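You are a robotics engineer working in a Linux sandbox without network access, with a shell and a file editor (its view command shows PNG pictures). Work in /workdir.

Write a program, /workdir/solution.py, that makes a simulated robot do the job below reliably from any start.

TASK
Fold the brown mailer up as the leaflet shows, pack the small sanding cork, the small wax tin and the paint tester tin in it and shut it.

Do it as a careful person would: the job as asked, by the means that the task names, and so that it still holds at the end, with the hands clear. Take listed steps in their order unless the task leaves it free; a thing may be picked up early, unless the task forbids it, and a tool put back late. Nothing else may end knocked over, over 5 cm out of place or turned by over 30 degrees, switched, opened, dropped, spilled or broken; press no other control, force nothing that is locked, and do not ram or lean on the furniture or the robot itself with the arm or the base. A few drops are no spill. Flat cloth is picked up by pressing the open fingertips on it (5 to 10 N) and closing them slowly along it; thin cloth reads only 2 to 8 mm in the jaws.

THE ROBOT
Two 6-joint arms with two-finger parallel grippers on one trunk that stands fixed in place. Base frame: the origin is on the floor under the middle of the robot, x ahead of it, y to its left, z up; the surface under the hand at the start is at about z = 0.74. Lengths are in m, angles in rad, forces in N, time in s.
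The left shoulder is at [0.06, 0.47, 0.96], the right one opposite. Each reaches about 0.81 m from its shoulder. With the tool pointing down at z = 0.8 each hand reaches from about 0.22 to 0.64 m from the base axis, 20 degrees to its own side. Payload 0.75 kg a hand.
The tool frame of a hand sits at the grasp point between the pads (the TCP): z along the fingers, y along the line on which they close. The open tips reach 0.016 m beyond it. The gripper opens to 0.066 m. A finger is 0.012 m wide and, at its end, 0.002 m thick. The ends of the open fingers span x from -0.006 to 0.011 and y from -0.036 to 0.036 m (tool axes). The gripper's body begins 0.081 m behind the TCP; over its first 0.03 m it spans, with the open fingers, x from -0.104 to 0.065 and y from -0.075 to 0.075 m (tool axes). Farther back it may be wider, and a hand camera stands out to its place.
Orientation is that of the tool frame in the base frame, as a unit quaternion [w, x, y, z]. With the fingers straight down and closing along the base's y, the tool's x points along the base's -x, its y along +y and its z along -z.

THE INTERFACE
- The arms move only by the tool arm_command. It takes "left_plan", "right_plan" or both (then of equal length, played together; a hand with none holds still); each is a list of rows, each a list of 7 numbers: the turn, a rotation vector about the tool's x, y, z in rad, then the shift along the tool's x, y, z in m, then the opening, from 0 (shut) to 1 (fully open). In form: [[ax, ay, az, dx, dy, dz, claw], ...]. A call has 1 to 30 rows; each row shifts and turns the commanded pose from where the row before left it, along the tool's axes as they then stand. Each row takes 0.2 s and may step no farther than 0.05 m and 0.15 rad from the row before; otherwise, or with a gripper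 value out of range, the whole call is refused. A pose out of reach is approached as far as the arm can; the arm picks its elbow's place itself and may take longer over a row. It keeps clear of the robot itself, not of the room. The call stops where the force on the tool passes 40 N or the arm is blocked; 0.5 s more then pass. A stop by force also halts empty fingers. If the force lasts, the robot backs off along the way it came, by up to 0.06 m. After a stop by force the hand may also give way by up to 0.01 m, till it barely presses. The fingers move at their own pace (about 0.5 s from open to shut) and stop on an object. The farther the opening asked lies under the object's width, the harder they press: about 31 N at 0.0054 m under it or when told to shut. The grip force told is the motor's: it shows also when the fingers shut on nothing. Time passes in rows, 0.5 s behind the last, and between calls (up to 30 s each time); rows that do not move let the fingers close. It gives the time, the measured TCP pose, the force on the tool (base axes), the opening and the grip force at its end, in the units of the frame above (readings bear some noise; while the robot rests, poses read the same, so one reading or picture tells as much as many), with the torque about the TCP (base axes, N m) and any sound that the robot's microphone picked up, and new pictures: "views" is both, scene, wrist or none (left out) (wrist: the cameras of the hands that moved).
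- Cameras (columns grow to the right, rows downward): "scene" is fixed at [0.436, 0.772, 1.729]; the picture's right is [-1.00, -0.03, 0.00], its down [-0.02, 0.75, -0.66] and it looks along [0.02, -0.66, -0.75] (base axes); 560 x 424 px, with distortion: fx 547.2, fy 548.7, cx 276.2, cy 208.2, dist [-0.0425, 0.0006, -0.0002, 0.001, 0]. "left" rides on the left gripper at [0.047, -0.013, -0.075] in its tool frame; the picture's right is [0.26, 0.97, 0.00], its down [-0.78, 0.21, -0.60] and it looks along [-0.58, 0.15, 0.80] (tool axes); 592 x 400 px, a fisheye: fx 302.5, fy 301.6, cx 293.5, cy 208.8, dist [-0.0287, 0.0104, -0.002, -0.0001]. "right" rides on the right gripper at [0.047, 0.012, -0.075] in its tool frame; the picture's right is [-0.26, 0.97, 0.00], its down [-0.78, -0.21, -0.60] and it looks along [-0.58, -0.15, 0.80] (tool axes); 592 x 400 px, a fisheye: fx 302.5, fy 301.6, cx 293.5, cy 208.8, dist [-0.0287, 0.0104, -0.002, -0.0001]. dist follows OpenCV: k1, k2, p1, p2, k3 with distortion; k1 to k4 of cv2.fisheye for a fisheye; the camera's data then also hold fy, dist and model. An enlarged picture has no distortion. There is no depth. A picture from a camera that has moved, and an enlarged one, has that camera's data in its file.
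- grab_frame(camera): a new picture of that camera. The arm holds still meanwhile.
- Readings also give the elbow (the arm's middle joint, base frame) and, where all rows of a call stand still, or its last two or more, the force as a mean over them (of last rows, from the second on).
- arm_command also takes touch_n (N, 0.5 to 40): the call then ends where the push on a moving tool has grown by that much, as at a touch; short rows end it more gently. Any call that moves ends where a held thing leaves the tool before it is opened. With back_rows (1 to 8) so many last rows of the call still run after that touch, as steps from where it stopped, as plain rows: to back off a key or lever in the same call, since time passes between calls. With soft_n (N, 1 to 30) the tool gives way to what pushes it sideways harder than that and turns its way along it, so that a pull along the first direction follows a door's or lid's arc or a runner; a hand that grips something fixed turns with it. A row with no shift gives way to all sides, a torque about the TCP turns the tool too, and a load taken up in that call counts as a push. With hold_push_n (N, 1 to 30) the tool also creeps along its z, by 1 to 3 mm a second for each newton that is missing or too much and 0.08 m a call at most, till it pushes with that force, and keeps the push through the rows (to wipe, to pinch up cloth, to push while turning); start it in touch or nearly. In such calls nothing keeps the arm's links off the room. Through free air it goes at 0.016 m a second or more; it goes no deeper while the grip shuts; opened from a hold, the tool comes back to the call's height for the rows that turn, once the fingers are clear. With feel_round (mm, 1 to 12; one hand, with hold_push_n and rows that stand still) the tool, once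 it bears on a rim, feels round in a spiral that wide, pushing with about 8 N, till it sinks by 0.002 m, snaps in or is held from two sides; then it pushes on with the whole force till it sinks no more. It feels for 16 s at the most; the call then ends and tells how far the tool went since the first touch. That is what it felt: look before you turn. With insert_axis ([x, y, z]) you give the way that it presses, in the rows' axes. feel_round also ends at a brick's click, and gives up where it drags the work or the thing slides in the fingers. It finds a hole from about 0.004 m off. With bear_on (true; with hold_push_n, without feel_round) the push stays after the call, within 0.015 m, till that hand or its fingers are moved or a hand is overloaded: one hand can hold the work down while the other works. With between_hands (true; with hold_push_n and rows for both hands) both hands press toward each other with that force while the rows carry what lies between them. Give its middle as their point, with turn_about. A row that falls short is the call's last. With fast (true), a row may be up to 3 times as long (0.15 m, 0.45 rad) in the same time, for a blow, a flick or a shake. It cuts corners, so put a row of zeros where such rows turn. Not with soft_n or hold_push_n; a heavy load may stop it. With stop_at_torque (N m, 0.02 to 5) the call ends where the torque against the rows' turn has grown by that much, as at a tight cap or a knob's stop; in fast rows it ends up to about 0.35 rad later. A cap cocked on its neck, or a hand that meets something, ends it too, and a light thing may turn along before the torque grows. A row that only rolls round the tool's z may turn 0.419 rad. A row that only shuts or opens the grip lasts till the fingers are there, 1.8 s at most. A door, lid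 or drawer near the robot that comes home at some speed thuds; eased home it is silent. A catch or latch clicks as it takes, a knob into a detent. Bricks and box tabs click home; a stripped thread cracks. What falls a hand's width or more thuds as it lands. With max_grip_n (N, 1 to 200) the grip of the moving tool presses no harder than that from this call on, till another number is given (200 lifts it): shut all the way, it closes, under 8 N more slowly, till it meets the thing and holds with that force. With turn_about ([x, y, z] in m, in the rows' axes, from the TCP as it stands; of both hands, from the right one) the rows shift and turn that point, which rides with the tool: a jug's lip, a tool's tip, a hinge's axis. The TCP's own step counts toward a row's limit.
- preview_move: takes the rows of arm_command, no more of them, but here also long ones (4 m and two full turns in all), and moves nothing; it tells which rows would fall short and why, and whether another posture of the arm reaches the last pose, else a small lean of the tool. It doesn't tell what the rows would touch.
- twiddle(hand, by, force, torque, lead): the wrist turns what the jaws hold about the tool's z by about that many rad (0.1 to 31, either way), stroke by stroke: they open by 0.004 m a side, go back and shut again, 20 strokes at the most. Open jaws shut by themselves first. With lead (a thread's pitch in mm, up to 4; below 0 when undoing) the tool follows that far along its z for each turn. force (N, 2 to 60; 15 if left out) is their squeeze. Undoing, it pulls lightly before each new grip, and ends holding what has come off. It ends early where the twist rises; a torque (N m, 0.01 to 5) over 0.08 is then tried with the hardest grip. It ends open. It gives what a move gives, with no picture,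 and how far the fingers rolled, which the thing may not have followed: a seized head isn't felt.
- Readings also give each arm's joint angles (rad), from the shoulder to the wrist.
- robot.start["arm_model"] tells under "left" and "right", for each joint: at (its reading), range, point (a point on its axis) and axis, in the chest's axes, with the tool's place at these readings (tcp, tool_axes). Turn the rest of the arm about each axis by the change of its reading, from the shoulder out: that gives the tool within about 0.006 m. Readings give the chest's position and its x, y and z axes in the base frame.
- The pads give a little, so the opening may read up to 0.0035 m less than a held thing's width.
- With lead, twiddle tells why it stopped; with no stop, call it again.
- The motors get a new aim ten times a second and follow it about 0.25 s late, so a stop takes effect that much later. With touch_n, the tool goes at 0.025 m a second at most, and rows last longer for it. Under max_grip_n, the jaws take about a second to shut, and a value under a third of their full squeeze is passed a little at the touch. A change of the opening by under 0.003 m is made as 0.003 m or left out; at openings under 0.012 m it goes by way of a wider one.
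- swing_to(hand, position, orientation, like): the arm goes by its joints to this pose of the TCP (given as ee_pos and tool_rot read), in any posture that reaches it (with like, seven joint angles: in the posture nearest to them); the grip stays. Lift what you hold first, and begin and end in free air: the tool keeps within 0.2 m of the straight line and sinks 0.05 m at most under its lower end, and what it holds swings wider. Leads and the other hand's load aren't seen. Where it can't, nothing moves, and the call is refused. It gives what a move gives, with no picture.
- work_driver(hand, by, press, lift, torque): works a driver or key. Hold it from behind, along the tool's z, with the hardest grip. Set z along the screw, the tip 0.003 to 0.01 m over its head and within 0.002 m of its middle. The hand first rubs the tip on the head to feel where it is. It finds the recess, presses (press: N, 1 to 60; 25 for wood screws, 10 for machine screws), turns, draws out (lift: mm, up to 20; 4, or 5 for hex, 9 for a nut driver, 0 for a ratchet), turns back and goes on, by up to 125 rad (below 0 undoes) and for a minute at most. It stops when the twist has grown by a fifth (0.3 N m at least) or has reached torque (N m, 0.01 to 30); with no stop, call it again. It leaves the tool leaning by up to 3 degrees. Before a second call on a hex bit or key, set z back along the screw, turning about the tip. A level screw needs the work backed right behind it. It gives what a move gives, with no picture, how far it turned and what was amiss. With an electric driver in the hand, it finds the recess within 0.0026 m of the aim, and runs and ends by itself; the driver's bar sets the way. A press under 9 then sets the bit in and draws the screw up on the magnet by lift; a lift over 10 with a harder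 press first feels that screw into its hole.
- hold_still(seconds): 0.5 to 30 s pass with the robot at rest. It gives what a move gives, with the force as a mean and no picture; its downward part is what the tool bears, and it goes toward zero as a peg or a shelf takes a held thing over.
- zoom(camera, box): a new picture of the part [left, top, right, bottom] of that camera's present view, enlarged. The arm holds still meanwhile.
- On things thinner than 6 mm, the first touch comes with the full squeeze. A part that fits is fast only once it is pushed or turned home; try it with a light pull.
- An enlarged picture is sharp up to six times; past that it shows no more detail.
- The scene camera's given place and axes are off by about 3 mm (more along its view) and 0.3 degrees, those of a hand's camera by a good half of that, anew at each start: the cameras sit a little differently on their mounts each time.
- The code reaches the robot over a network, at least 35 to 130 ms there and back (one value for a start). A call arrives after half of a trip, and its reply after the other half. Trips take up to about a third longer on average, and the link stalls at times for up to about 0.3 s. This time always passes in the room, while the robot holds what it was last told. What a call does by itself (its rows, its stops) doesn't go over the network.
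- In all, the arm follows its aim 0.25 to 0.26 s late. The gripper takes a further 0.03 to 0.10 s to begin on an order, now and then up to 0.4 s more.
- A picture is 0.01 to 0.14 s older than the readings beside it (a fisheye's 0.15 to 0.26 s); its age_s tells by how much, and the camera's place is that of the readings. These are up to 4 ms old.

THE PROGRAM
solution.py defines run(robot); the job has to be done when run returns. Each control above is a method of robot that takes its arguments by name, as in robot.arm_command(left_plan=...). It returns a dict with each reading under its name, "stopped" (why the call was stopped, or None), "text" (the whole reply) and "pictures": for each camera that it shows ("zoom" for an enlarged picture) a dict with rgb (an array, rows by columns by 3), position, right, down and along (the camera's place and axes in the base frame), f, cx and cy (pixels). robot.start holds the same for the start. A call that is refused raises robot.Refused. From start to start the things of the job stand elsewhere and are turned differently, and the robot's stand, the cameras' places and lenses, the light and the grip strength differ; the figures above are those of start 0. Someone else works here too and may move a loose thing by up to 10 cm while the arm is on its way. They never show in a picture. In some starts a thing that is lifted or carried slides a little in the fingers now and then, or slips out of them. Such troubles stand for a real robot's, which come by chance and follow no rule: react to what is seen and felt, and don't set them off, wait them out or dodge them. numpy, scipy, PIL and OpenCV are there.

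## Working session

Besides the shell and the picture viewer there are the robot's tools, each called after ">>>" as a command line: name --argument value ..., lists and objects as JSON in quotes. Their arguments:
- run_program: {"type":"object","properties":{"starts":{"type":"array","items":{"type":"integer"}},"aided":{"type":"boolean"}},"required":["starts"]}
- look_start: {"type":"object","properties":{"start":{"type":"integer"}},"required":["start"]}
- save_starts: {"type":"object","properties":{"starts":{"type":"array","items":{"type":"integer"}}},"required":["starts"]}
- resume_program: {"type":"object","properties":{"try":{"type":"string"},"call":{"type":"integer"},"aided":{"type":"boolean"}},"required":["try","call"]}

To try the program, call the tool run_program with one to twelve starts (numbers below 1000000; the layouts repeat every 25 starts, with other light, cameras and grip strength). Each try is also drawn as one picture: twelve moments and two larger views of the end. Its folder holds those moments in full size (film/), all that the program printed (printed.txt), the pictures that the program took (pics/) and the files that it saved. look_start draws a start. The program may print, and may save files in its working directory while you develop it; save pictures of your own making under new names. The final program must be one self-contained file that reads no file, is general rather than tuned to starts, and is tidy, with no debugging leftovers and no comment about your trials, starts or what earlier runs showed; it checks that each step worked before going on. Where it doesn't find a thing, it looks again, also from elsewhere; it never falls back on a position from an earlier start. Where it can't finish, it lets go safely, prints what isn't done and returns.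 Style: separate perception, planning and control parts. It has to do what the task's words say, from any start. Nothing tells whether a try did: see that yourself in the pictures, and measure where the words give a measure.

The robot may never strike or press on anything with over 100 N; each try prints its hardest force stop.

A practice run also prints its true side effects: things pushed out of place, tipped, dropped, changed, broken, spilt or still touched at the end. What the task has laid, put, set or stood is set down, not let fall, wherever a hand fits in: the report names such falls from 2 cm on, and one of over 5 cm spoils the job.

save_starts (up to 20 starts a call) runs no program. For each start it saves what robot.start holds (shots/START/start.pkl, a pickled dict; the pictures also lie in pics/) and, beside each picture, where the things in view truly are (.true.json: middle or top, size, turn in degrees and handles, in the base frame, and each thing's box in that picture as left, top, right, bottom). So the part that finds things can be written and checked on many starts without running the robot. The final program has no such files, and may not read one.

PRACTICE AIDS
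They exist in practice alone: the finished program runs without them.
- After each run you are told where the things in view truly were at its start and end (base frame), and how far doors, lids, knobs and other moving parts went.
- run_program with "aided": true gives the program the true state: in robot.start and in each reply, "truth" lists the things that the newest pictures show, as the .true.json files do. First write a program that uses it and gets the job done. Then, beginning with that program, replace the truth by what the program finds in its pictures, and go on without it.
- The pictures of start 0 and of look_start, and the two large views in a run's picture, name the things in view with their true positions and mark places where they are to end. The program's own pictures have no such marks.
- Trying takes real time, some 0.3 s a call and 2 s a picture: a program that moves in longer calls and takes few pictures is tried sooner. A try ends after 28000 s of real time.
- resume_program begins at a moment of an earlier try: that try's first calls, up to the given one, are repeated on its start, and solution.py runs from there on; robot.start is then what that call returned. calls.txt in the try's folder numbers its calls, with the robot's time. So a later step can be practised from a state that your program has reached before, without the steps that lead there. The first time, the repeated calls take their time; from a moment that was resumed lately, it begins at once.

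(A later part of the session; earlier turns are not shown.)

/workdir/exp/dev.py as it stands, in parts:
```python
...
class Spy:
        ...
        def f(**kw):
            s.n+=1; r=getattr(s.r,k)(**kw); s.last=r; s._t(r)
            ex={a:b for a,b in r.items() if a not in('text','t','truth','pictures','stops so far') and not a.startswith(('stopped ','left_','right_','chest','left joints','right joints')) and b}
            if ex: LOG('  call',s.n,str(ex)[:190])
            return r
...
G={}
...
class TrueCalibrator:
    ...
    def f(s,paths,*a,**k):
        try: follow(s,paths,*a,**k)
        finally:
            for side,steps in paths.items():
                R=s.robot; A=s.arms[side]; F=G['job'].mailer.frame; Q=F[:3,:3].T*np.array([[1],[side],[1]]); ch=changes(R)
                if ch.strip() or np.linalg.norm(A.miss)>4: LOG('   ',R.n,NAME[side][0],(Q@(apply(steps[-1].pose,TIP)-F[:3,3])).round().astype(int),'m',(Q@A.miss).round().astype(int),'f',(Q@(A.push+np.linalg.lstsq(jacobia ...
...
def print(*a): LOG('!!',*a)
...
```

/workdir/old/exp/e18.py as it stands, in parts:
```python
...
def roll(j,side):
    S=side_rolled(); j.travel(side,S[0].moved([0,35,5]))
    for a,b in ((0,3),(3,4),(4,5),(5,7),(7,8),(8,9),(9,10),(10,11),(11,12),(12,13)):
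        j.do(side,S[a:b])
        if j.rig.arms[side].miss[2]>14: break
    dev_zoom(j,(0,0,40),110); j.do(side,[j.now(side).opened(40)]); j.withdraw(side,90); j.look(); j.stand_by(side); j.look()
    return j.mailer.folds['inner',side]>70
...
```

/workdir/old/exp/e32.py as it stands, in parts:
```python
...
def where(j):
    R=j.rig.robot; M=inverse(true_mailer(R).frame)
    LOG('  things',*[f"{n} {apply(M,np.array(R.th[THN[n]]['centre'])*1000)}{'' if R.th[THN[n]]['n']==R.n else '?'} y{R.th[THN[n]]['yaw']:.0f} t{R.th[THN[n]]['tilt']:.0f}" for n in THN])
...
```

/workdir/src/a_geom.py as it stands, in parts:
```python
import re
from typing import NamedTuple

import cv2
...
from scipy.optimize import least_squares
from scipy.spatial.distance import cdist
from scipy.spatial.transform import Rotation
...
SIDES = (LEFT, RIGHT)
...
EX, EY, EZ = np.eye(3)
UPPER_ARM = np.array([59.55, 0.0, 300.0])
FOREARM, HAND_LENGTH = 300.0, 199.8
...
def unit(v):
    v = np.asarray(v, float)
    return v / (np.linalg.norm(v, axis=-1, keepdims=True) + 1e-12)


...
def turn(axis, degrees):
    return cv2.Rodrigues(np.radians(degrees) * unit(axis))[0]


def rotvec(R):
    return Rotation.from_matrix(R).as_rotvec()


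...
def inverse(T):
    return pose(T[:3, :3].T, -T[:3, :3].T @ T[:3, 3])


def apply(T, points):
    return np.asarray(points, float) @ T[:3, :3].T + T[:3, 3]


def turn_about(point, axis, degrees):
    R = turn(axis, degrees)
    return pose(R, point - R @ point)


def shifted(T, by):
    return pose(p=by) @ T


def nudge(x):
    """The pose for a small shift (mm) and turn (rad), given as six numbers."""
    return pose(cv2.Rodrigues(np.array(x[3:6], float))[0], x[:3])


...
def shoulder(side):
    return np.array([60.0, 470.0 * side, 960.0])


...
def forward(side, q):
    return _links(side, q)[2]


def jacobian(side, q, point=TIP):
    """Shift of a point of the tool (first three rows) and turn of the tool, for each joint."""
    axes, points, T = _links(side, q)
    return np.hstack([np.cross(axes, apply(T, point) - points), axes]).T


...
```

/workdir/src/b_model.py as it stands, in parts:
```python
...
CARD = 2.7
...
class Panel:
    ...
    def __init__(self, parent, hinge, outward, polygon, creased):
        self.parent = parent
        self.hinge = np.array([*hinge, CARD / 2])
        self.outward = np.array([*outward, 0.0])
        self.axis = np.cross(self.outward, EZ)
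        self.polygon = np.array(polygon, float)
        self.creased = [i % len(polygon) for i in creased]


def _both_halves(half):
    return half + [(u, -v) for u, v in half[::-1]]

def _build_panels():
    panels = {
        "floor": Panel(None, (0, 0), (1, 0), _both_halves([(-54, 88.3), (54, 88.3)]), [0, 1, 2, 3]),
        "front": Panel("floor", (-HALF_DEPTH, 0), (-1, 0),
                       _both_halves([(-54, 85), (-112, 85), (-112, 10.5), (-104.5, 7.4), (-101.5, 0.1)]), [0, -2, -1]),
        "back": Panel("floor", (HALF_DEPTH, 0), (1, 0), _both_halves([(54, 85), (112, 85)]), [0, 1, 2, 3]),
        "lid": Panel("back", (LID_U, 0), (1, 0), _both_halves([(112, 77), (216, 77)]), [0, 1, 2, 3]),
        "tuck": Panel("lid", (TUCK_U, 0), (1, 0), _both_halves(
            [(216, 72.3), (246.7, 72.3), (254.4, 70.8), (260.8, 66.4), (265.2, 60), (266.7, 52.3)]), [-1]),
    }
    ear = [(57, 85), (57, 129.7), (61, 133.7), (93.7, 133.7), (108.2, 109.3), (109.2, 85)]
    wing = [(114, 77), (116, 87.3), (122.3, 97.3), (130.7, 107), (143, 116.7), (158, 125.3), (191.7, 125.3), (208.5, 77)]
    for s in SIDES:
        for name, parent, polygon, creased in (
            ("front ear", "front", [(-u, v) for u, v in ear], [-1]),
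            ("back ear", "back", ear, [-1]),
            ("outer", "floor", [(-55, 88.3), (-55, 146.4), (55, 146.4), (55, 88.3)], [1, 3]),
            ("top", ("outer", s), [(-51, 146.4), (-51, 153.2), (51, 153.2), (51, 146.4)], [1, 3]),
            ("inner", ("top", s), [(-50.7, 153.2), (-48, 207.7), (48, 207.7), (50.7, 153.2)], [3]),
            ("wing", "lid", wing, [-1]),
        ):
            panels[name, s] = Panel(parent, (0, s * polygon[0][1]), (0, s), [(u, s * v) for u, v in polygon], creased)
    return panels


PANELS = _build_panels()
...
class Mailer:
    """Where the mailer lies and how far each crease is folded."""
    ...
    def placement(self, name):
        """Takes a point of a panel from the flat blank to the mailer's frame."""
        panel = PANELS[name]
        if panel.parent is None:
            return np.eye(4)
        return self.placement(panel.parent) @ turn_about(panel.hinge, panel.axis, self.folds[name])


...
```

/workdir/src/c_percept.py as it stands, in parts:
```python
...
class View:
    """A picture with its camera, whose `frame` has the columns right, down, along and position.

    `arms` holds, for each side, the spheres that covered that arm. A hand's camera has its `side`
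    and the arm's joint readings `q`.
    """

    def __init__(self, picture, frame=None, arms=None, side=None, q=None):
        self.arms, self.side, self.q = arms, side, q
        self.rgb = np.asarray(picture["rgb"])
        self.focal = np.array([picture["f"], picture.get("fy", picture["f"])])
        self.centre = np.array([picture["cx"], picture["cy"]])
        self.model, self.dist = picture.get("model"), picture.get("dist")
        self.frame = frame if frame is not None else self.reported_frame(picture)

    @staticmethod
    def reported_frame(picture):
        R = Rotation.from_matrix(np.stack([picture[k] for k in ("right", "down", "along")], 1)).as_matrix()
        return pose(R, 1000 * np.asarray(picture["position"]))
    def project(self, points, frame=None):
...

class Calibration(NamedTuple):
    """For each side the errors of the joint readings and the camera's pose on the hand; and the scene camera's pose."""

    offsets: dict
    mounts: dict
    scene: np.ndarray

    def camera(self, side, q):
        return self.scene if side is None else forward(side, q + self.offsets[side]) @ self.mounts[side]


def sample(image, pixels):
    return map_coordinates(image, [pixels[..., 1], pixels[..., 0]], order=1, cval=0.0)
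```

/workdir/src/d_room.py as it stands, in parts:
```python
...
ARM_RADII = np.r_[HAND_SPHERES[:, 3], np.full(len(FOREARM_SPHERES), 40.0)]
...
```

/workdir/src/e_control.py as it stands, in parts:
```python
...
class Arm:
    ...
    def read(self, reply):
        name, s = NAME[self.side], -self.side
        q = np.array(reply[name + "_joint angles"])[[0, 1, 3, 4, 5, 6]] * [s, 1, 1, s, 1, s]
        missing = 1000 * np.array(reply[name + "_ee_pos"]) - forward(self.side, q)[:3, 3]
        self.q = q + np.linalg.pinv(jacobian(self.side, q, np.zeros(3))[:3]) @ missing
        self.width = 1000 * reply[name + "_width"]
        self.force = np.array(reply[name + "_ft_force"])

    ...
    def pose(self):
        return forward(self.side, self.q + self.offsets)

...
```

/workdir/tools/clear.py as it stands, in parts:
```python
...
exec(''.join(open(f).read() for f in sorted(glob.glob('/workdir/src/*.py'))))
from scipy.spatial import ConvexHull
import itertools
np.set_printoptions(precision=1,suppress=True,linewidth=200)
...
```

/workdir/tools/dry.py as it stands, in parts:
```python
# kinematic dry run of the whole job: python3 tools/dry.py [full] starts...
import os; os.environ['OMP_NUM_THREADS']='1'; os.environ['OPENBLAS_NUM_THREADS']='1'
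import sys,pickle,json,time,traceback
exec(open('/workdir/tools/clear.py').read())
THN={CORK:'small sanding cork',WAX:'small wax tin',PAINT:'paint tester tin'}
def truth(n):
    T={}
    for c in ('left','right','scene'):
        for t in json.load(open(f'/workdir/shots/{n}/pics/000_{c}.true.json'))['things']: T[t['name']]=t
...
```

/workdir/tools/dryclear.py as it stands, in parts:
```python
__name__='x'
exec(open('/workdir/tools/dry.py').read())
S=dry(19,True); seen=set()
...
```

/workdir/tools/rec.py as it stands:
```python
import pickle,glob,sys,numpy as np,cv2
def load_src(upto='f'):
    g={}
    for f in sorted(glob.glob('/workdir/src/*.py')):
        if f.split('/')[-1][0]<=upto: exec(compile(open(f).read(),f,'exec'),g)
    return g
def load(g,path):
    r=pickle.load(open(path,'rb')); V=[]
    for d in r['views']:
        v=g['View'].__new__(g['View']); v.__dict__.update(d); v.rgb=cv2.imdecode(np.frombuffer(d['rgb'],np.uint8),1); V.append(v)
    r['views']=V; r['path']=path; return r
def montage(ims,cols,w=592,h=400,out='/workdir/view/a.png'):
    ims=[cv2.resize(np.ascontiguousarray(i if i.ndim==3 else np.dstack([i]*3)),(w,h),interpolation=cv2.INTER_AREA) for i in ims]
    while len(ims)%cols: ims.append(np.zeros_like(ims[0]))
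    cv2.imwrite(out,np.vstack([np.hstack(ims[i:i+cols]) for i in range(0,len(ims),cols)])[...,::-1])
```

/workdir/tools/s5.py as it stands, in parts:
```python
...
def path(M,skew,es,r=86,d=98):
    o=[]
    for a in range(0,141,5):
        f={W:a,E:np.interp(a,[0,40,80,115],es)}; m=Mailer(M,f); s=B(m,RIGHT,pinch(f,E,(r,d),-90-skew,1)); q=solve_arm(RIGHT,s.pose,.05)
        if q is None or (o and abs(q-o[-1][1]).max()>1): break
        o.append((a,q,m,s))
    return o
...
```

```bash
cd /workdir && cp -r src old/src_057 && python3 - <<'E'
import re
s=open('src/c_percept.py').read()
head=s[:s.index('class Calibration')]
head=head.replace('''    `arms` holds, for each side, the spheres that covered that arm. A hand's camera has its `side`
    and the arm's joint readings `q`.
    """

    def __init__(self, picture, frame=None, arms=None, side=None, q=None):
        self.arms, self.side, self.q = arms, side, q
        self.rgb = np.asarray(picture["rgb"])
''','''    `white` is the table's colour in that camera. `arms` holds, for each side, the spheres that covered
    that arm. A hand's camera has its `side` and the arm's joint readings `q`.
    """

    def __init__(self, picture, frame=None, white=None, arms=None, side=None, q=None):
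        self.arms, self.side, self.q = arms, side, q
        self.rgb = np.asarray(picture["rgb"])
        self.white = white if white is not None else table_colour(self.rgb)
''').rstrip()+'''

    def shows(self, pixels, margin=3):
        return np.all((pixels > margin) & (pixels < np.array(self.rgb.shape[1::-1]) - 1 - margin), axis=-1)

    def behind_arms(self, points):
        eye = self.frame[:3, 3]
        centres, radii = np.vstack(list(self.arms.values())) - eye, np.tile(ARM_RADII, 2)
        along = unit(points - eye) @ centres.T
        between = (along > radii + 10) & (along < np.linalg.norm(points - eye, axis=-1)[..., None])
        return np.any(between & ((centres**2).sum(1) - along**2 < radii**2), axis=-1)

    @cached_property
    def colours(self):
        return cv2.GaussianBlur((self.rgb * (self.white.mean() / self.white)).astype(np.float32), (0, 0), 0.6)

    @cached_property
    def lit(self):
        """0 on the robot and on what else is dark, 1 elsewhere."""
        dark = cv2.morphologyEx((self.colours[..., 0] < 70).astype(np.uint8), cv2.MORPH_OPEN, np.ones((9, 9)))
        return 1.0 - cv2.dilate(dark, np.ones((5, 5)))

    @cached_property
    def hues(self):
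        """The logarithms of red over blue and of red over green."""
        logs = np.log(cv2.GaussianBlur(self.colours, (0, 0), 0.8) + 8)
        return logs[..., 0] - logs[..., 2], logs[..., 0] - logs[..., 1]

    @cached_property
    def cardness(self):
        """1 on what has the colour of the card, -1 on what has not, and 0 in the dark."""
        return np.clip((self.hues[0] - 0.19) / 0.08, -1, 1) * self.lit

    @cached_property
    def contrasts(self):
        """Brownness and brightness, each as a share of that of the brightest card nearby."""
        red, _, blue = np.moveaxis(self.colours, -1, 0)
        light = cv2.GaussianBlur(cv2.dilate(red, np.ones((15, 15))), (0, 0), 5) + 20
        return (red - blue) / (0.3 * light), red / light


def table_colour(rgb):
    """The table is the least brown of the large, bright things in view."""
    colours = cv2.blur(rgb, (5, 5))[::4, ::4].reshape(-1, 3) + 1.0
    colours = colours[colours[:, 0] > 0.6 * np.percentile(colours[:, 0], 90)]
    order = np.argsort(colours[:, 0] / colours[:, 2])
    return np.median(colours[order[len(order) // 8:len(order) // 2]], axis=0)


def sample(image, pixels):
    return map_coordinates(image, [pixels[..., 1], pixels[..., 0]], order=1, cval=0.0)


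# ---- the mailer's edges in a picture


def _rims():
    """Points all round each panel as it lies flat: the panel's number, the place, the way out, and whether it is a crease."""
    rims = []
    for number, panel in enumerate(PANELS.values()):
        sense = np.sign(cv2.contourArea(panel.polygon.astype(np.float32), True))
        corners = np.c_[panel.polygon, np.full(len(panel.polygon), CARD / 2)]
        for i, (a, b) in enumerate(zip(corners, np.roll(corners, -1, axis=0))):
            count = int(np.linalg.norm(b - a) / 4.5)
            rims += [(number, a + (k + 0.5) / count * (b - a), sense * np.cross(unit(b - a), EZ), i in panel.creased)
                     for k in range(count)]
    return [np.array(column) for column in zip(*rims)]


RIM_PANEL, RIM_PLACE, RIM_OUT, RIM_CREASED = _rims()
PANEL_BOUNDS = [ConvexHull(panel.polygon).equations for panel in PANELS.values()]


class Edges:
    """The rim points that a camera should see as edges. `placements` has a row of panel poses for each case.

    Only the panels in `hiding`, as they stand in the first case, are taken to hide or back an edge.
    """

    def __init__(self, view, camera, placements, rims=slice(None), hiding=range(len(PANELS))):
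        case, rim = (grid.ravel() for grid in np.meshgrid(np.arange(len(placements)), np.arange(len(RIM_PANEL))[rims]))
        T, eye = placements[case, RIM_PANEL[rim]], camera[:3, 3]
        middle = np.einsum("nij,nj->ni", T[:, :3, :3], RIM_PLACE[rim]) + T[:, :3, 3]
        out, up = np.einsum("nij,nj->ni", T[:, :3, :3], RIM_OUT[rim]), T[:, :3, 2]
        face = np.sign(((eye - middle) * up).sum(1))
        points = middle + CARD / 2 * face[:, None] * up
        pixels = view.project(points, camera)
        across = unit(view.project(points + 0.1 * np.cross(out, up), camera) - pixels) @ [[0, 1], [-1, 0]]
        across *= np.sign(((view.project(points + 0.1 * out, camera) - pixels) * across).sum(1))[:, None]
        cut = ((view.project(2 * middle - points, camera) - pixels) * across).sum(1).clip(0) * ~RIM_CREASED[rim]
        hits = np.array([ray_hits(placements[0, k], PANEL_BOUNDS[k], eye, middle + 1.5 * out) for k in hiding])
        backed = np.isfinite(hits).any(0)
        seen = view.shows(pixels) & (hits.min(0) > 0.999) & ~(backed & RIM_CREASED[rim]) & (sample(view.lit, pixels) > 0.9)
        seen[seen] = ~view.behind_arms(apply(view.frame @ inverse(camera), points[seen]))
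        self.view = view
        self.case, self.rim, self.pixels, self.across, self.cut, self.backed = (
            column[seen] for column in (case, rim, pixels, across, cut, backed))
        self.flat = RIM_PLACE[self.rim] + CARD / 2 * face[seen, None] * EZ

    def response(self, shifts):
        """For each edge and each shift across it, how much the picture looks like the end of a face there.

        The card's brown ends there, and where the cut is turned toward the camera, it shows as a dark line.
        """
        brownness, brightness = self.view.contrasts

        def drop(image, beyond):
            inside, outside = (sample(image, self.pixels[:, None] + (shifts + beyond + d)[..., None] * self.across[:, None])
                               for d in (-1.3, 1.3))
            return inside - outside

        step = drop(brownness, 0)
        line = drop(brightness, 0) - drop(brightness, self.cut[:, None])
        return np.where(self.backed[:, None], np.abs(step), step) + line

    def find(self, reach):
        """How far across each edge the picture has it, within `reach` pixels, and whether it has it at all."""
        shifts = np.linspace(-reach, reach, 49)
        response = self.response(shifts)
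        best = (response * (1 - 0.02 * np.abs(shifts).clip(3, 25))).argmax(1)
        strong = response[np.arange(len(best)), best] > np.where(self.backed, 0.15, 0.25)
        return shifts[best], strong & (np.abs(shifts[best]) < reach)

    def moved(self, camera, placements):
        """How far across themselves the edges move when the camera and the panels stand like this."""
        T = placements[RIM_PANEL[self.rim]]
        points = np.einsum("nij,nj->ni", T[:, :3, :3], self.flat) + T[:, :3, 3]
        return ((self.view.project(points, camera) - self.pixels) * self.across).sum(1)


def ray_hits(placement, bounds, eye, points):
    """At which multiple of the way from the eye to each point a panel is met; infinite where it is not."""
    eye, points = apply(inverse(placement), eye), apply(inverse(placement), points)
    share = (CARD / 2 - eye[2]) / (points[:, 2] - eye[2] + 1e-9)
    met = eye[:2] + share[:, None] * (points - eye)[:, :2]
    return np.where((share > 0) & np.all(met @ bounds[:, :2].T + bounds[:, 2] < 0, axis=1), share, np.inf)


def settle(views, stage, x, spreads, reaches):
    """Adjusts the numbers `x`, believed to lie within `spreads` of zero, till the edges lie on those in the views.

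    `stage(x)` gives a camera pose and the panels' poses for each view.
    """
    x = np.array(x, float) / spreads
    for reach in reaches:
        edges = [Edges(view, camera, placements[None]) for view, (camera, placements) in zip(views, stage(x * spreads))]
        shifts, found = (np.concatenate(column) for column in zip(*(e.find(reach) for e in edges)))
        slopes = np.array([np.concatenate([e.moved(*setting) for e, setting in zip(edges, stage((x + dx) * spreads))])
                           for dx in 1e-3 * np.eye(len(x))]).T / 1e-3
        change = np.zeros(len(x))
        for scale in np.array([1, 0.5, 0.3, 0.2, 0.2]) * reach:
            weighted = slopes.T * found / (1 + ((shifts - slopes @ change) / scale) ** 2) / max(1.5, reach / 2) ** 2
            change = np.linalg.solve(weighted @ slopes + np.eye(len(x)), weighted @ shifts - x)
        x += change
    return x * spreads


def agreement(views, cameras, mailer):
    """For each panel, how many edge points should be seen in the views, and how many of them are."""
    counts = np.zeros((2, len(PANELS)))
    for view, camera in zip(views, cameras):
        edges = Edges(view, camera, mailer.placements()[None])
        found = edges.find(2.5)[1]
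        for count, which in zip(counts, (found | ~edges.backed | (edges.cut > 1), found)):
            np.add.at(count, RIM_PANEL[edges.rim[which]], 1)
    return counts


'''
open('src/c_percept.py','w').write(head+s[s.index('class Calibration'):s.index('def sample')])
a=open('src/a_geom.py').read()
a=a.replace('import re\n','import re\nfrom functools import cached_property\n').replace('from scipy.spatial.distance','from scipy.spatial import ConvexHull\nfrom scipy.spatial.distance')
open('src/a_geom.py','w').write(a)
b=open('src/b_model.py').read()
b=b.replace('''        return self.placement(panel.parent) @ turn_about(panel.hinge, panel.axis, self.folds[name])
''','''        return self.placement(panel.parent) @ panel.turned(self.folds[name])

    def placements(self):
        """For each panel, the pose that takes its points from the flat blank to the base frame."""
        placed = {None: self.frame}
        for name, panel in PANELS.items():
            placed[name] = placed[panel.parent] @ panel.turned(self.folds[name]) if self.folds[name] else placed[panel.parent]
        return np.array([placed[name] for name in PANELS])
''').replace('''for i in creased]
''','''for i in creased]

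    def turned(self, angle):
        return turn_about(self.hinge, self.axis, angle)
''',1)
b=b.replace('''[(-50.7, 153.2), (-48, 207.7), (48, 207.7), (50.7, 153.2)], [3])''','''[(-u, v) for u, v in inner] + inner[::-1], [-1])''')
b=b.replace('''    for s in SIDES:
        for name, parent''','''    inner = [(50.7, 153.2), (48, 207.7), (39, 207.7), (37, 210.7), (20, 210.7), (18, 207.7)]
    for s in SIDES:
        for name, parent''')
open('src/b_model.py','w').write(b)
r=open('tools/rec.py').read()
r=r.replace("    r['views']=V;","""    import os
    d=os.path.dirname(path)
    if not hasattr(V[0],'white'):
        if r['kind']=='blank': WH[d]={v.side:g['table_colour'](v.rgb) for v in V}
        if d not in WH: load(g,glob.glob(d+'/rec_*blank.pkl')[0])
        for v in V: v.white=WH[d][v.side]
    r['views']=V;""").replace("def load(g","WH={}\ndef load(g")
open('tools/rec.py','w').write(r)
E
cat > tools/p1.py <<'E'
import sys,time; sys.path.insert(0,'/workdir/tools')
from rec import *
g=load_src(); globals().update(g)
np.set_printoptions(precision=2,suppress=True,linewidth=200)
out=[]
for d in sorted(glob.glob('/workdir/runs/057*')):
    recs=[load(g,p) for p in sorted(glob.glob(d+'/rec_*cal.pkl'))]
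    last=pickle.load(open(sorted(glob.glob(d+'/rec_*fit.pkl'))[-1],'rb')); cal=Calibration(*last['cal'])
    for k,r in enumerate(recs):
        M=Mailer(r['frame']); P=M.placements(); line=[]
        for v in r['views']:
            C=cal.camera(v.side,v.q)
            x=settle([v],lambda x:[(C@nudge(x),P)],np.zeros(6),np.array([10]*3+[.03]*3),[24,16,10,6,4,3,2,2])
            C=C@nudge(x); e=Edges(v,C,P[None]); sh,f=e.find(2.5)
            J=np.array([e.moved(C@nudge(dx),P) for dx in 1e-4*np.eye(6)]).T[f]/1e-4
            mm=((v.project(apply(M.frame,e.flat+RIM_OUT[e.rim]),C)-e.pixels)*e.across).sum(1)
            out.append(dict(run=d[-3:],k=k,side=v.side,q=v.q,C=C,H=J.T@J,frame=r['frame'],cal0=recs[0]['cal'],rim=e.rim[f],sh=sh[f],mm=mm[f],cut=e.cut[f],frac=f.mean(),n=f.sum()))
            line.append('%d/%.2f/%.2f'%(f.sum(),f.mean(),np.median(abs(sh[f]))))
        print(d[-3:],*line)
pickle.dump(out,open('/tmp/p1.pkl','wb'))
E
time python3 tools/p1.py
```

```text
100 253/0.84/0.10 185/0.98/0.21 199/0.95/0.21 277/0.85/0.21 218/0.78/0.16 287/0.89/0.21 262/0.85/0.10 302/0.86/0.21 263/0.91/0.21 175/0.86/0.21 253/0.94/0.21 197/0.88/0.21 298/0.92/0.21
100 230/0.90/0.21 234/0.93/0.21 179/0.94/0.21 223/0.77/0.21 131/0.71/0.21 194/0.89/0.21 215/0.85/0.21 261/0.82/0.21 231/0.73/0.21 135/0.74/0.21 203/0.93/0.21 220/0.88/0.21 271/0.84/0.21
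104 312/0.76/0.16 167/0.94/0.21 286/0.86/0.21 257/0.76/0.21 313/0.78/0.10 265/0.81/0.10 292/0.75/0.10 308/0.74/0.10 273/0.84/0.21 325/0.92/0.21 241/0.81/0.21 311/0.80/0.21 319/0.83/0.21
104 246/0.95/0.21 203/0.82/0.21 284/0.87/0.21 246/0.80/0.21 178/0.76/0.21 227/0.91/0.21 216/0.89/0.21 258/0.84/0.21 227/0.72/0.21 138/0.69/0.16 183/0.81/0.21 189/0.79/0.21 278/0.84/0.21
108 224/0.89/0.10 115/0.99/0.21 254/0.77/0.21 240/0.78/0.10 179/0.72/0.21 139/0.67/0.21 200/0.95/0.21 256/0.83/0.21 238/0.82/0.21 180/0.84/0.21 191/0.83/0.21 245/0.89/0.21
111 237/0.81/0.21 193/0.98/0.21 221/0.87/0.21 270/0.83/0.10 286/0.83/0.21 319/0.97/0.21 232/0.92/0.31 329/0.93/0.21 271/0.92/0.21 218/0.89/0.21 234/0.93/0.31 231/0.86/0.21 276/0.87/0.21
111 256/0.93/0.21 255/0.96/0.21 194/0.98/0.21 284/0.81/0.21 180/0.78/0.21 213/0.96/0.21 263/0.98/0.21 304/0.88/0.21 280/0.79/0.21 177/0.77/0.21 226/0.95/0.21 273/0.98/0.21 319/0.91/0.21
113 233/0.77/0.21 207/0.98/0.21 346/0.99/0.21 271/0.82/0.21 301/0.84/0.21 296/0.89/0.21 302/0.83/0.21 314/0.79/0.21 297/0.87/0.21 257/0.90/0.21 274/0.99/0.31 264/0.96/0.31 315/0.97/0.21
113 232/0.88/0.21 247/0.91/0.21 177/0.94/0.21 268/0.82/0.21 180/0.78/0.21 212/0.91/0.31 262/0.98/0.31 298/0.87/0.21 279/0.82/0.21 183/0.80/0.21 217/0.97/0.21 267/0.99/0.21 312/0.94/0.21
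117 231/0.80/0.10 202/0.98/0.31 188/0.94/0.21 261/0.82/0.21 246/0.80/0.21 289/0.96/0.21 271/0.97/0.21 287/0.83/0.21 247/0.88/0.21 223/0.93/0.21 268/0.92/0.21 233/0.92/0.21 286/0.91/0.21
117 253/0.93/0.21 255/0.97/0.21 191/0.99/0.21 266/0.80/0.21 186/0.78/0.21 199/0.96/0.21 266/0.98/0.21 312/0.91/0.21 270/0.80/0.21 177/0.78/0.21 209/0.95/0.21 255/0.98/0.21 319/0.94/0.21
122 256/0.85/0.21 221/0.89/0.21 248/0.73/0.21 258/0.82/0.21 250/0.81/0.21 261/0.98/0.31 275/0.82/0.21 256/0.89/0.21 245/0.97/0.21 241/0.94/0.21 225/0.92/0.21 283/0.90/0.10
122 251/0.89/0.21 262/0.98/0.21 299/0.76/0.21 270/0.78/0.21 189/0.78/0.21 189/0.94/0.21 263/0.97/0.21 309/0.89/0.21 283/0.84/0.21 176/0.78/0.21 205/0.96/0.21 253/0.98/0.21 311/0.92/0.21
123 286/0.79/0.21 245/0.87/0.21 224/0.85/0.21 250/0.81/0.10 321/0.93/0.21 348/0.87/0.21 267/0.82/0.21 247/0.94/0.31 297/0.87/0.21 317/0.83/0.21
real	0m15.751s
user	0m15.299s
sys	0m0.286s
```

```bash
cd /workdir && cat > tools/p2.py <<'E'
import sys,time; sys.path.insert(0,'/workdir/tools')
from rec import *
g=load_src(); globals().update(g)
np.set_printoptions(precision=2,suppress=True,linewidth=200)
O=pickle.load(open('/tmp/p1.pkl','rb'))
rim,sh,mm,cut=(np.concatenate([o[k] for o in O]) for k in('rim','sh','mm','cut'))
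for nm,m in(('no cut',cut==0),('cut<1.5',(cut>0)&(cut<1.5)),('cut>1.5',cut>1.5)): print(nm,m.sum(),np.linalg.lstsq(np.c_[np.ones(m.sum()),mm[m]],sh[m],rcond=None)[0])
names=list(PANELS); G={}
for i in range(len(RIM_PANEL)):
    if RIM_CREASED[i]: continue
    n=names[RIM_PANEL[i]]; s=np.sign(RIM_PLACE[i,1]) or 1
    G.setdefault((n if isinstance(n,str) else n[0],round(RIM_OUT[i,0],2),round(RIM_OUT[i,1]*s,2)+0.,round(RIM_PLACE[i]@RIM_OUT[i])),[]).append(i)
for k,I in G.items():
    m=np.isin(rim,I)&(mm>.8); P=RIM_PLACE[rim[m]]*1; P[:,1]=abs(P[:,1])
    if m.sum()<10: print(k,'few'); continue
    t=P@[-k[2],k[1],0]; t-=t.mean(); print(k[:3],P.mean(0)[:2].round(),m.sum()//len(I),'%.2f'%np.median(sh[m]/mm[m]),'ends %.2f %.2f'%(np.median((sh[m]/mm[m])[t<=0.1]),np.median((sh[m]/mm[m])[t>=-0.1])))
E
python3 tools/p2.py
cat > tools/p3.py <<'E'
import sys,time; sys.path.insert(0,'/workdir/tools')
from rec import *
g=load_src(); globals().update(g)
np.set_printoptions(precision=1,suppress=True,linewidth=220)
O=pickle.load(open('/tmp/p1.pkl','rb'))
def d6(A,B): D=inverse(A)@B; return np.r_[D[:3,3],rotvec(D[:3,:3])]
for run in sorted({o['run'] for o in O}):
  for side in SIDES:
    V=[o for o in O if o['run']==run and o['side']==side]; M=V[0]['cal0'][1][side]
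    sig=np.r_[[.05]*6,[3]*3,[.005]*3]
    def err(x): return np.array([d6(o['C'],forward(side,o['q']+x[:6])@M@nudge(x[6:12])) for o in V])
    r=least_squares(lambda x:np.r_[x/sig,(err(x)/([.7]*3+[.005]*3)).ravel()],np.zeros(12),x_scale=sig)
    e=err(r.x); print(run,side,r.x[:6]*1000,r.x[6:9],r.x[9:]*1000,'| rms',np.sqrt((e**2).mean(0))*([1]*3+[1000]*3),M[:3,3])
E
python3 tools/p3.py
```

```text
no cut 28747 [ 0.08 -0.25]
cut<1.5 10851 [-0.21  0.11]
cut>1.5 4124 [-0.21  0.19]
('front', np.float64(-1.0), np.float64(0.0)) [-112.   44.] 19 -0.23 ends -0.22 -0.23
('front', np.float64(-0.38), np.float64(-0.92)) [-108.    9.] 24 -0.90 ends -0.90 -0.90
('front', np.float64(-0.92), np.float64(-0.38)) [-103.    4.] 32 -0.99 ends -0.99 -0.99
('tuck', np.float64(-0.0), np.float64(1.0)) [231.  72.] 31 -0.13 ends -0.13 -0.13
('tuck', np.float64(0.19), np.float64(0.98)) [251.  72.] 20 -0.54 ends -0.54 -0.54
('tuck', np.float64(0.57), np.float64(0.82)) [258.  69.] 23 -0.98 ends -0.98 -0.98
('tuck', np.float64(0.82), np.float64(0.57)) [263.  63.] 23 -0.80 ends -0.80 -0.80
('tuck', np.float64(0.98), np.float64(0.19)) [266.  56.] 20 -0.48 ends -0.48 -0.48
('tuck', np.float64(1.0), np.float64(0.0)) [267.  26.] 18 0.00 ends 0.00 0.00
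('front ear', np.float64(1.0), np.float64(0.0)) [-57. 107.] 50 -0.31 ends -0.30 -0.31
('front ear', np.float64(0.71), np.float64(0.71)) [-59. 132.] 52 0.12 ends 0.12 0.12
('front ear', np.float64(0.0), np.float64(1.0)) [-75. 134.] 28 0.12 ends 0.12 0.12
('front ear', np.float64(-0.86), np.float64(0.51)) [-101.  122.] 12 0.00 ends 0.00 0.00
('front ear', np.float64(-1.0), np.float64(0.04)) [-109.   97.] 15 0.25 ends 0.11 0.50
('back ear', np.float64(-1.0), np.float64(0.0)) [ 57. 106.] 61 -0.46 ends -0.48 -0.42
('back ear', np.float64(-0.71), np.float64(0.71)) [ 59. 132.] 70 0.26 ends 0.26 0.26
('back ear', np.float64(-0.0), np.float64(1.0)) [ 77. 134.] 50 0.21 ends 0.21 0.21
('back ear', np.float64(0.86), np.float64(0.51)) [101. 121.] 58 -0.32 ends -0.45 -0.20
('back ear', np.float64(1.0), np.float64(0.04)) [109.  97.] 76 -0.22 ends 0.00 -0.34
('outer', np.float64(-1.0), np.float64(0.0)) [-55. 118.] 41 -0.34 ends 0.00 -0.54
('outer', np.float64(1.0), np.float64(0.0)) [ 55. 117.] 66 -0.25 ends -0.53 0.00
('top', np.float64(-1.0), np.float64(0.0)) [-51. 150.] 44 -0.13 ends -0.13 -0.13
('top', np.float64(1.0), np.float64(0.0)) [ 51. 150.] 69 -0.09 ends -0.09 -0.09
('inner', np.float64(-1.0), np.float64(0.05)) [-49. 180.] 40 0.14 ends 0.12 0.16
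('inner', np.float64(-0.0), np.float64(1.0)) [  0. 208.] 43 0.09 ends 0.09 0.00
('inner', np.float64(-0.0), np.float64(1.0)) [  1. 211.] 42 -0.53 ends -0.56 -0.52
('inner', np.float64(1.0), np.float64(0.05)) [ 49. 179.] 58 0.12 ends 0.18 0.09
('wing', np.float64(-0.98), np.float64(0.19)) [115.  82.] 77 -0.08 ends 0.00 -0.22
('wing', np.float64(-0.85), np.float64(0.53)) [119.  92.] 75 0.15 ends 0.25 0.08
('wing', np.float64(-0.76), np.float64(0.65)) [126. 102.] 70 0.00 ends -0.12 0.17
('wing', np.float64(-0.62), np.float64(0.79)) [137. 112.] 61 -0.32 ends -0.33 -0.25
('wing', np.float64(-0.5), np.float64(0.87)) [150. 121.] 52 -0.13 ends -0.10 -0.23
('wing', np.float64(-0.0), np.float64(1.0)) [174. 125.] 41 -0.10 ends -0.09 -0.11
('wing', np.float64(0.94), np.float64(0.33)) [200. 102.] 42 0.12 ends 0.25 0.00
100 1 [ 19.4 -14.6  17.5 -78.1 -17.9   8.6] [ 0.2 -3.3  3.5] [-4.2  0.7  0.6] | rms [0.9 1.1 0.7 4.4 6.7 6.1] [ 46.6 -11.7 -76.6]
100 -1 [ -5.8   6.1 -10.8   6.1  22.4 -33.8] [-0.6  0.6  1.3] [-1.3 -0.9 -1. ] | rms [0.9 0.8 0.5 1.9 3.6 3.2] [ 48.3  12.2 -75.8]
104 1 [ -7.6   3.1  -2.5  31.5   6.6 -83.8] [ 0.4 -1.   2.8] [-0.1  2.3  0.6] | rms [1.4 1.4 0.7 4.  5.2 4.7] [ 47.7 -13.4 -76.5]
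104 -1 [  1.4  19.1 -35.1 -45.8  74.6 -36.1] [ 0.6 -3.8  5.4] [2.3 1.9 0.9] | rms [1.8 2.6 1.4 5.3 9.9 7.8] [ 46.3  13.  -76. ]
108 1 [ 23.8  18.9 -34.6 -19.   78.6 -26.9] [-2.2 -2.5  6.3] [0.4 3.7 2.8] | rms [0.8 1.  1.1 3.1 5.4 7.2] [ 47.  -11.5 -76.5]
108 -1 [ -9.5   8.7 -13.2  12.1  29.4  28.1] [1.  1.4 4. ] [-2.5  1.7  1.5] | rms [0.8 0.8 0.3 0.7 1.7 3.8] [ 47.7  11.6 -75.7]
111 1 [-44.8   6.6 -11.3 127.4   1.    7.1] [-2.9 -1.5  7.2] [4.8 0.3 0.8] | rms [1.5 0.7 0.5 4.5 7.8 3.9] [ 46.9 -12.  -76. ]
111 -1 [  8.6 -12.9  24.4   8.6 -45.3  56.3] [ 2.7 -1.5  4.3] [-0.2 -0.9 -0.5] | rms [1.4 1.  0.9 4.9 5.  5. ] [ 47.8  12.2 -75.5]
113 1 [ -4.6 -14.5  19.  -19.2 -34.3 -10.1] [0.1 2.7 3.7] [-2.1  1.8  1.2] | rms [1.4 1.3 0.6 3.2 5.8 5.2] [ 48.5 -12.3 -75.9]
113 -1 [  2.3   8.   -9.3 -11.8  15.9  39. ] [ 3.5 -1.4  2.9] [-2.8 -3.8 -2.9] | rms [0.7 0.5 0.6 3.8 3.  3.1] [ 46.7  11.6 -75.9]
117 1 [-28.4 -11.2  18.5  47.3 -45.9 -56.9] [-1.  -0.5  3.8] [ 0.3 -4.3 -3.7] | rms [1.5 1.3 0.8 3.7 4.7 4.6] [ 48.3 -12.8 -76.6]
117 -1 [-20.    4.8  -7.9  32.8  28.4 -47.2] [-0.7 -0.5  1.3] [-4.2  2.6  1.5] | rms [1.  1.1 0.8 2.4 3.4 4.3] [ 45.9  12.2 -75.8]
122 1 [-43.3 -12.9  24.   68.1 -72.4 -32.8] [-0.3 -2.4  3. ] [ 2.1  0.2 -0.2] | rms [1.5 1.1 0.8 5.2 8.9 6.9] [ 46.3 -11.8 -76.6]
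122 -1 [-24.6   0.8  -1.4  45.9  21.9 -12.3] [0.5 1.6 1.6] [3.4 1.8 1.1] | rms [1.  0.7 0.4 2.7 2.5 3.1] [ 48.1  12.6 -75.8]
123 1 [-0.6 -1.1  2.6  1.  -1.1 55. ] [-1.8 -1.5  3.4] [-4.3  0.2  1.1] | rms [0.2 0.4 0.3 2.2 1.7 1.2] [ 46.4 -11.8 -76.4]
123 -1 [-15.9   4.5  -5.7  34.4  12.  -40.9] [-0.3  0.9  1.3] [-5.1  1.9  1. ] | rms [0.5 0.6 0.5 3.  2.3 1.2] [ 48.4  12.3 -75.8]
```

```bash
cd /workdir && cat > tools/p3.py <<'E'
import sys,time; sys.path.insert(0,'/workdir/tools')
from rec import *
g=load_src(); globals().update(g)
np.set_printoptions(precision=1,suppress=True,linewidth=220)
O=pickle.load(open('/tmp/p1.pkl','rb'))
def d6(A,B): D=inverse(A)@B; return np.r_[D[:3,3],cv2.Rodrigues(D[:3,:3])[0].ravel()]
for o in O: o['W']=np.linalg.cholesky(np.linalg.inv(np.linalg.inv(o['H'])*1.0+np.diag([.15**2]*3+[.0008**2]*3))).T
def model(side,q,M,p):
    lever=jacobian(side,q,[0,0,-130])[2]
    qq=q+p['off']+p.get('gain',0)*(q-[-side*.5,0,1.5,0,1.3,0])+p.get('sag',0)*lever+p.get('play',0)*np.tanh(lever/10)
    T=forward(side,qq)
    if 'base' in p: T=shifted(nudge(p['base'])@shifted(T,-shoulder(side)),shoulder(side))
    if 'wrot' in p: T=pose(nudge(np.r_[0,0,0,p['wrot']])[:3,:3]@T[:3,:3],T[:3,3])
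    if 'tool' in p: T=T@nudge(p['tool'])
    return T@M@nudge(p['mount'])
S=dict(off=[.05]*6,mount=[1.2,1.2,2.5]+[.003]*3,gain=[.03]*6,sag=[1e-4]*6,play=[.01]*6,base=[10]*3+[.03]*3,tool=[10]*3+[.05]*3,wrot=[.05]*3)
def fit(run,side,keys,show):
    V=[o for o in O if o['run']==run and o['side']==side]; M=V[0]['cal0'][1][side]
    sig=np.concatenate([S[k] for k in keys]+[[.3,.3,.3]*2]); cuts=np.cumsum([len(S[k]) for k in keys])
    def err(x):
        p=dict(zip(keys+['b'],np.split(x,cuts))); E=[]
        for o in V:
            b=p['b'][3*o['k']:]; B=o['frame']@pose(turn(EZ,b[2]),(*b[:2],0))@inverse(o['frame'])
            E.append(o['W']@d6(B@o['C'],model(side,o['q'],M,p)))
        return np.array(E)
    r=least_squares(lambda x:np.r_[x/sig,err(x).ravel()],np.zeros(len(sig)),x_scale=sig,max_nfev=5)
    if show: print(run,side,'%.0f'%(2*r.cost),*[v*np.where(np.array(S.get(k,[1]*6))<.1,1000,1) for k,v in zip(keys+['b'],np.split(r.x,cuts))])
    return 2*r.cost
if __name__=='__main__':
  for extra in ([],['tool'],['base'],['wrot'],['gain'],['sag'],['play']):
    print(extra,np.round([fit(run,side,['off','mount']+extra,0) for run in ('100','104','111','117') for side in SIDES]))
E
time python3 tools/p3.py
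```

```text
[] [ 363.   75.  321. 1068.  433.  210.  110.  146.]
['tool'] [ 352.   74.  317. 1019.  417.  202.  105.  142.]
['base'] [ 67.  39.  51. 111. 125.  93.  53.  82.]
['wrot'] [208.  71. 207. 922. 186. 161.  99. 138.]
['gain'] [289.  48. 274. 647. 302. 163.  99. 116.]
['sag'] [247.  64. 258. 954. 323. 182. 101. 123.]
['play'] [ 320.   64.  281. 1020.  323.  203.  110.  135.]
real	0m13.875s
user	0m13.997s
sys	0m0.068s
```

```bash
cd /workdir; cat > /tmp/q.py <<'E'
import sys; sys.path.insert(0,'/workdir/tools')
from p3 import *
for run in ('100','104','111','113','117','122'):
    for side in SIDES: fit(run,side,['off','mount','base'],1)
E
python3 /tmp/q.py
```

```text
100 1 67 [ 16.7  -6.6  -3.5 -71.9  -9.2   7.1] [ 0.1 -3.   3.9 -2.6  0.6  0.5] [-3.9  1.6 -2.4 -4.5  4.3  6. ] [ 0.1  0.2 -0.1 -0.1 -0.2 -0.3]
100 -1 39 [ -1.2   0.5   2.6   7.6  15.6 -29.4] [-0.2  1.  -0.1 -1.5 -0.9 -0.7] [ 3.1  0.2 -1.2  1.2 -3.3 -0.4] [ 0.1  0.1 -0.1 -0.1 -0.1 -0.4]
104 1 51 [ -5.2   4.7   7.4  30.3   4.7 -86.7] [ 0.2 -0.7  0.3 -2.4  1.2  0.5] [ 1.4 -3.8 -0.4  1.  -9.5 -1.9] [-0.3  0.1  0.3  0.2 -0.2 -0. ]
104 -1 111 [ 12.2   0.1   2.7 -40.   61.2 -32.2] [ 1.  -2.1  0.4  0.7  2.2  1.1] [13.1  1.2 -0.9 -4.6 -3.   4.4] [-0.4  0.1  0.4  0.3 -0.3 -0. ]
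111 1 125 [-27.3  -7.8   2.4 122.7   2.   17.4] [-2.5 -0.5  3.9  1.7  2.2  2.6] [ 0.3 -6.3 -0.1 10.8  5.3 -9.9] [-0.   0.  -0.1  0.   0.   0.2]
111 -1 93 [ -1.6   3.   -1.2   5.1 -32.4  54.5] [ 2.2 -1.7  5.3 -0.1  0.1 -0.5] [-7.4  0.7 -0.5  0.7 -2.6 -0.6] [ 0.   0.1 -0.1  0.  -0.1  0.2]
113 1 59 [  2.8  -4.4  -6.2 -13.4 -25.1  -9.3] [ 0.1  2.5  5.  -1.1  2.1  1.4] [-7.3  1.3 -0.4 -2.5  7.3  1. ] [-0.1  0.1  0.1  0.1 -0.1 -0. ]
113 -1 65 [ 3.1 13.   1.3 -7.6 11.6 38.2] [ 3.3 -0.9  1.7 -3.1 -2.9 -3.2] [  2.5   0.7  -0.4   0.3 -12.8   1.2] [-0.2  0.3  0.1  0.1 -0.4 -0. ]
117 1 53 [-13.2  -2.    0.2  49.3 -36.2 -52.9] [-0.6 -0.2  3.4 -0.3 -4.5 -3.3] [-6.7 -1.6 -0.5  0.7  2.3 -4.8] [ 0.1  0.4  0.2  0.1 -0.4 -0.2]
117 -1 82 [ -9.1   4.4   4.5  35.   20.1 -45.2] [-0.3 -0.4  0.2 -4.4  2.4  1.7] [ 4.  -0.9  0.4  1.8 -5.  -3.3] [ 0.1  0.6  0.2  0.1 -0.6 -0.2]
122 1 73 [-16.4   3.5  -3.9  69.9 -53.9 -25. ] [ 0.5 -2.1  3.2  1.8  0.1 -0.2] [-11.4  -3.4  -1.7   0.3  -3.1  -5.9] [-0.2  0.3  0.1  0.4 -0.1  0.2]
122 -1 58 [-13.1   5.8   9.   48.7  15.5 -10.6] [0.7 1.3 1.  3.2 2.8 1.8] [  4.1  -0.9   0.3   3.4 -10.7  -4.7] [-0.1  0.3  0.1  0.3 -0.2  0.1]
```

```bash
cd /workdir && python3 - <<'E'
s=open('tools/p3.py').read()
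s=s.replace("    if 'base' in p:","""    if 'pivot' in p: T=shifted(T,-p['pivot'][0]*(forward(side,q+p['off']*[0,0,0,1,1,1])-forward(side,q))[:3,3])
    if 'shift' in p: T=shifted(T,p['shift'])
    if 'roff' in p: T=pose(forward(side,qq+p['roff'])[:3,:3],T[:3,3])
    if 'base' in p:""").replace("wrot=[.05]*3)","wrot=[.05]*3,pivot=[1],shift=[10]*3,roff=[.05]*6)")
open('tools/p3.py','w').write(s)
E
cat > /tmp/q.py <<'E'
import sys; sys.path.insert(0,'/workdir/tools')
from p3 import *
for extra in (['pivot'],['shift'],['roff'],['pivot','shift'],['pivot','sag'],['pivot','play'],['pivot','gain'],['shift','sag'],['shift','play'],['shift','gain']):
    print(extra,np.round([fit(run,side,['off','mount']+extra,0) for run in ('100','104','111','117') for side in SIDES]))
for run in ('100','104','111'):
    for side in SIDES: fit(run,side,['off','mount','pivot','shift'],1)
E
python3 /tmp/q.py
```

```text
['pivot'] [ 264.   75.  236. 1057.  362.  190.  106.  141.]
['shift'] [136.  46. 147. 208. 257.  97.  56.  96.]
['roff'] [156.  73. 148. 713. 209. 144.  83. 123.]
['pivot', 'shift'] [ 90.  44.  98. 207. 220.  94.  53.  92.]
['pivot', 'sag'] [208.  63. 197. 954. 299. 175.  97. 117.]
['pivot', 'play'] [ 242.   64.  208. 1005.  301.  184.  105.  128.]
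['pivot', 'gain'] [235.  44. 209. 647. 280. 153.  91.  99.]
['shift', 'sag'] [ 72.  38. 126. 151. 131.  92.  54.  85.]
['shift', 'play'] [108.  42. 138. 195. 143.  96.  55.  93.]
['shift', 'gain'] [ 92.  38. 116. 175. 111.  76.  52.  86.]
100 1 90 [ 21.6 -10.8  -1.5 -76.3  -8.5   2.9] [-0.2 -2.8  3.2 -2.3 -0.5 -0.3] [0.1] [-3.9  0.6 -3.9] [-0.   0.2  0.1  0.1 -0.2 -0.1]
100 -1 44 [ -2.4  -1.1   1.6   7.   15.8 -30.7] [-0.2  1.1 -0.2 -1.7 -1.  -0.8] [-0.1] [ 3.2  0.5 -0.9] [ 0.1  0.  -0.  -0.1 -0.  -0.4]
104 1 98 [ -4.9   0.8   7.5  34.6   4.8 -81.3] [ 0.5 -1.   1.1 -3.2  2.5  1.3] [0.3] [ 1.5 -3.4  0.9] [-0.1  0.1  0.1  0.  -0.1 -0.3]
104 -1 207 [ 13.9   7.9  -4.  -41.7  61.5 -35.4] [ 1.3 -2.   0.8  1.   0.4 -0.3] [-0.] [11.6  1.1  0.4] [-0.3 -0.   0.5  0.3 -0.1  0.1]
111 1 220 [-37.1   5.7   1.4 126.4  -1.3  18.7] [-2.4 -0.3  4.2  2.7  2.6  2.9] [0.1] [-0.1 -5.3  0.1] [ 0.1 -0.  -0.2 -0.1 -0.   0.1]
111 -1 94 [ -2.7   3.   -3.1   4.8 -32.5  53.5] [ 2.2 -1.5  5.  -0.2 -0.1 -0.6] [0.1] [-7.3  1.1 -0.3] [ 0.   0.1 -0.1  0.  -0.1  0.2]
```

```bash
cd /workdir && cat > tools/p4.py <<'E'
import sys; sys.path.insert(0,'/workdir/tools')
from p3 import *
_rz,_ry=g['_rz'],g['_ry']
S=dict(off=[.05]*6,mount=[1.5,1.5,3]+[.003]*3,base=[8]*3+[.01]*3,sh=[1]*3+[.003]*3,el=[1]*3+[.003]*3,wr=[1]*3+[.003]*3,hd=[1]*3+[.003]*3,gain=[.005]*6,sag=[2e-5]*6,play=[.003]*6,quad=[.002]*6)
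keys=list(S); sig0=np.concatenate([S[k] for k in keys]); n=len(sig0)
def model(side,q,M,x):
    p=dict(zip(keys,x.reshape(-1,6)))
    lever=jacobian(side,q,[0,0,-130])[2]; dq=q-[-side*.7,0,1.7,0,1.2,0]
    q=q+p['off']+p['gain']*dq+p['quad']*dq**2+p['sag']*lever+p['play']*np.tanh(lever/10)
    T=pose(p=shoulder(side))@nudge(p['base'])@pose(_rz(q[0]))@nudge(p['sh'])@pose(_ry(q[1]))@pose(p=UPPER_ARM)@nudge(p['el'])@pose(_ry(q[2]))@pose(p=FOREARM*EZ)@pose(_rz(q[3]))@nudge(p['wr'])@pose(_ry(q[4]))@nudge(p['hd'])@pose(_rz(q[5]),HAND_LENGTH*EZ)
    return T@M@nudge(p['mount'])
D=[]
for run in sorted({o['run'] for o in O}):
  for side in SIDES:
    V=[o for o in O if o['run']==run and o['side']==side]; M=V[0]['cal0'][1][side]; sig=np.r_[sig0,[.3]*6]
    def err(x):
        x=x*sig; E=[]
        for o in V:
            b=x[n+3*o['k']:]; B=o['frame']@pose(turn(EZ,b[2]),(*b[:2],0))@inverse(o['frame'])
            E.append(o['W']@d6(B@o['C'],model(side,o['q'],M,x[:n])))
        return np.ravel(E)
    x=np.zeros(n+6)
    for _ in range(3):
        e=err(x); J=np.array([err(x+d)-e for d in 1e-3*np.eye(n+6)]).T/1e-3; y=J@x-e; x=np.linalg.solve(J.T@J+np.eye(n+6),J.T@y)
    D.append((J,y,side))
pickle.dump((D,sig0,keys),open('/tmp/p4.pkl','wb'))
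var=np.ones(n+6); mu=np.zeros(n+6); s2=.3
for it in range(3000):
    Ms=[];Cs=[];R=0;N=0
    for J,y,sd in D:
        C=np.linalg.inv(J.T@J/s2+np.diag(1/var)); m=C@(J.T@y/s2+mu/var); Ms.append(m); Cs.append(np.diag(C)); R+=((y-J@m)**2).sum()+np.trace(J.T@J@C); N+=len(y)
    Ms=np.array(Ms); s2=R/N
    mu[:n]=(Ms.sum(0)/var/(len(D)/var+4))[:n]; var[:n]=(((Ms-mu)**2).mean(0)+np.mean(Cs,0))[:n]
print('noise',s2**.5)
sc=np.where(sig0<1e-4,1e6,np.where(sig0<.1,1000,1))
for i,k in enumerate(keys): print(k,'sd',(var[:n]**.5*sig0*sc)[6*i:6*i+6],'mean',(mu[:n]*sig0*sc)[6*i:6*i+6])
E
time OMP_NUM_THREADS=1 python3 tools/p4.py
```

```text
noise 0.8630619616853004
off sd [ 3.7  3.3  3.4 44.3 29.8 40.1] mean [-3.9  9.4 -5.8 13.4  3.2 -8.7]
mount sd [1.4 1.5 1.5 2.4 0.2 4.8] mean [ 0.1  0.2  1.1 -1.2  0.7  0.5]
base sd [ 6.2  2.8  0.2  3.4  5.3 14. ] mean [ 1.2 -1.   0.   0.5 -2.1 -0.2]
sh sd [0.  0.2 0.2 0.  2.4 3. ] mean [-1.2  0.1  0.   0.2  0.  -0. ]
el sd [0.  0.2 0.5 0.2 1.9 0.6] mean [-0.1  0.1 -0.8  0.3 -0.  -1. ]
wr sd [0.  0.  0.  0.  3.  3.3] mean [ 0.3 -0.  -0.3 -0.   0.   0. ]
hd sd [0.2 0.  1.2 0.  2.6 3. ] mean [ 0.5 -0.   0.   0.   0.  -0. ]
gain sd [0.1 0.1 0.  0.  1.2 0. ] mean [-0.4  0.6  0.6 -0.   2.1  0. ]
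sag sd [20.   0.1  3.8  3.4  0.6 20. ] mean [  0.    6.3  -8.2 -10.4   9.1   0. ]
play sd [3.  2.3 2.4 0.1 0.  3. ] mean [ 0.  -0.   0.   0.4 -0.2  0. ]
quad sd [0.1 0.  0.5 0.3 0.1 0.2] mean [ 0.4  0.9 -0.5  0.1  0.5  0. ]
real	0m13.546s
user	0m13.495s
sys	0m0.040s
```

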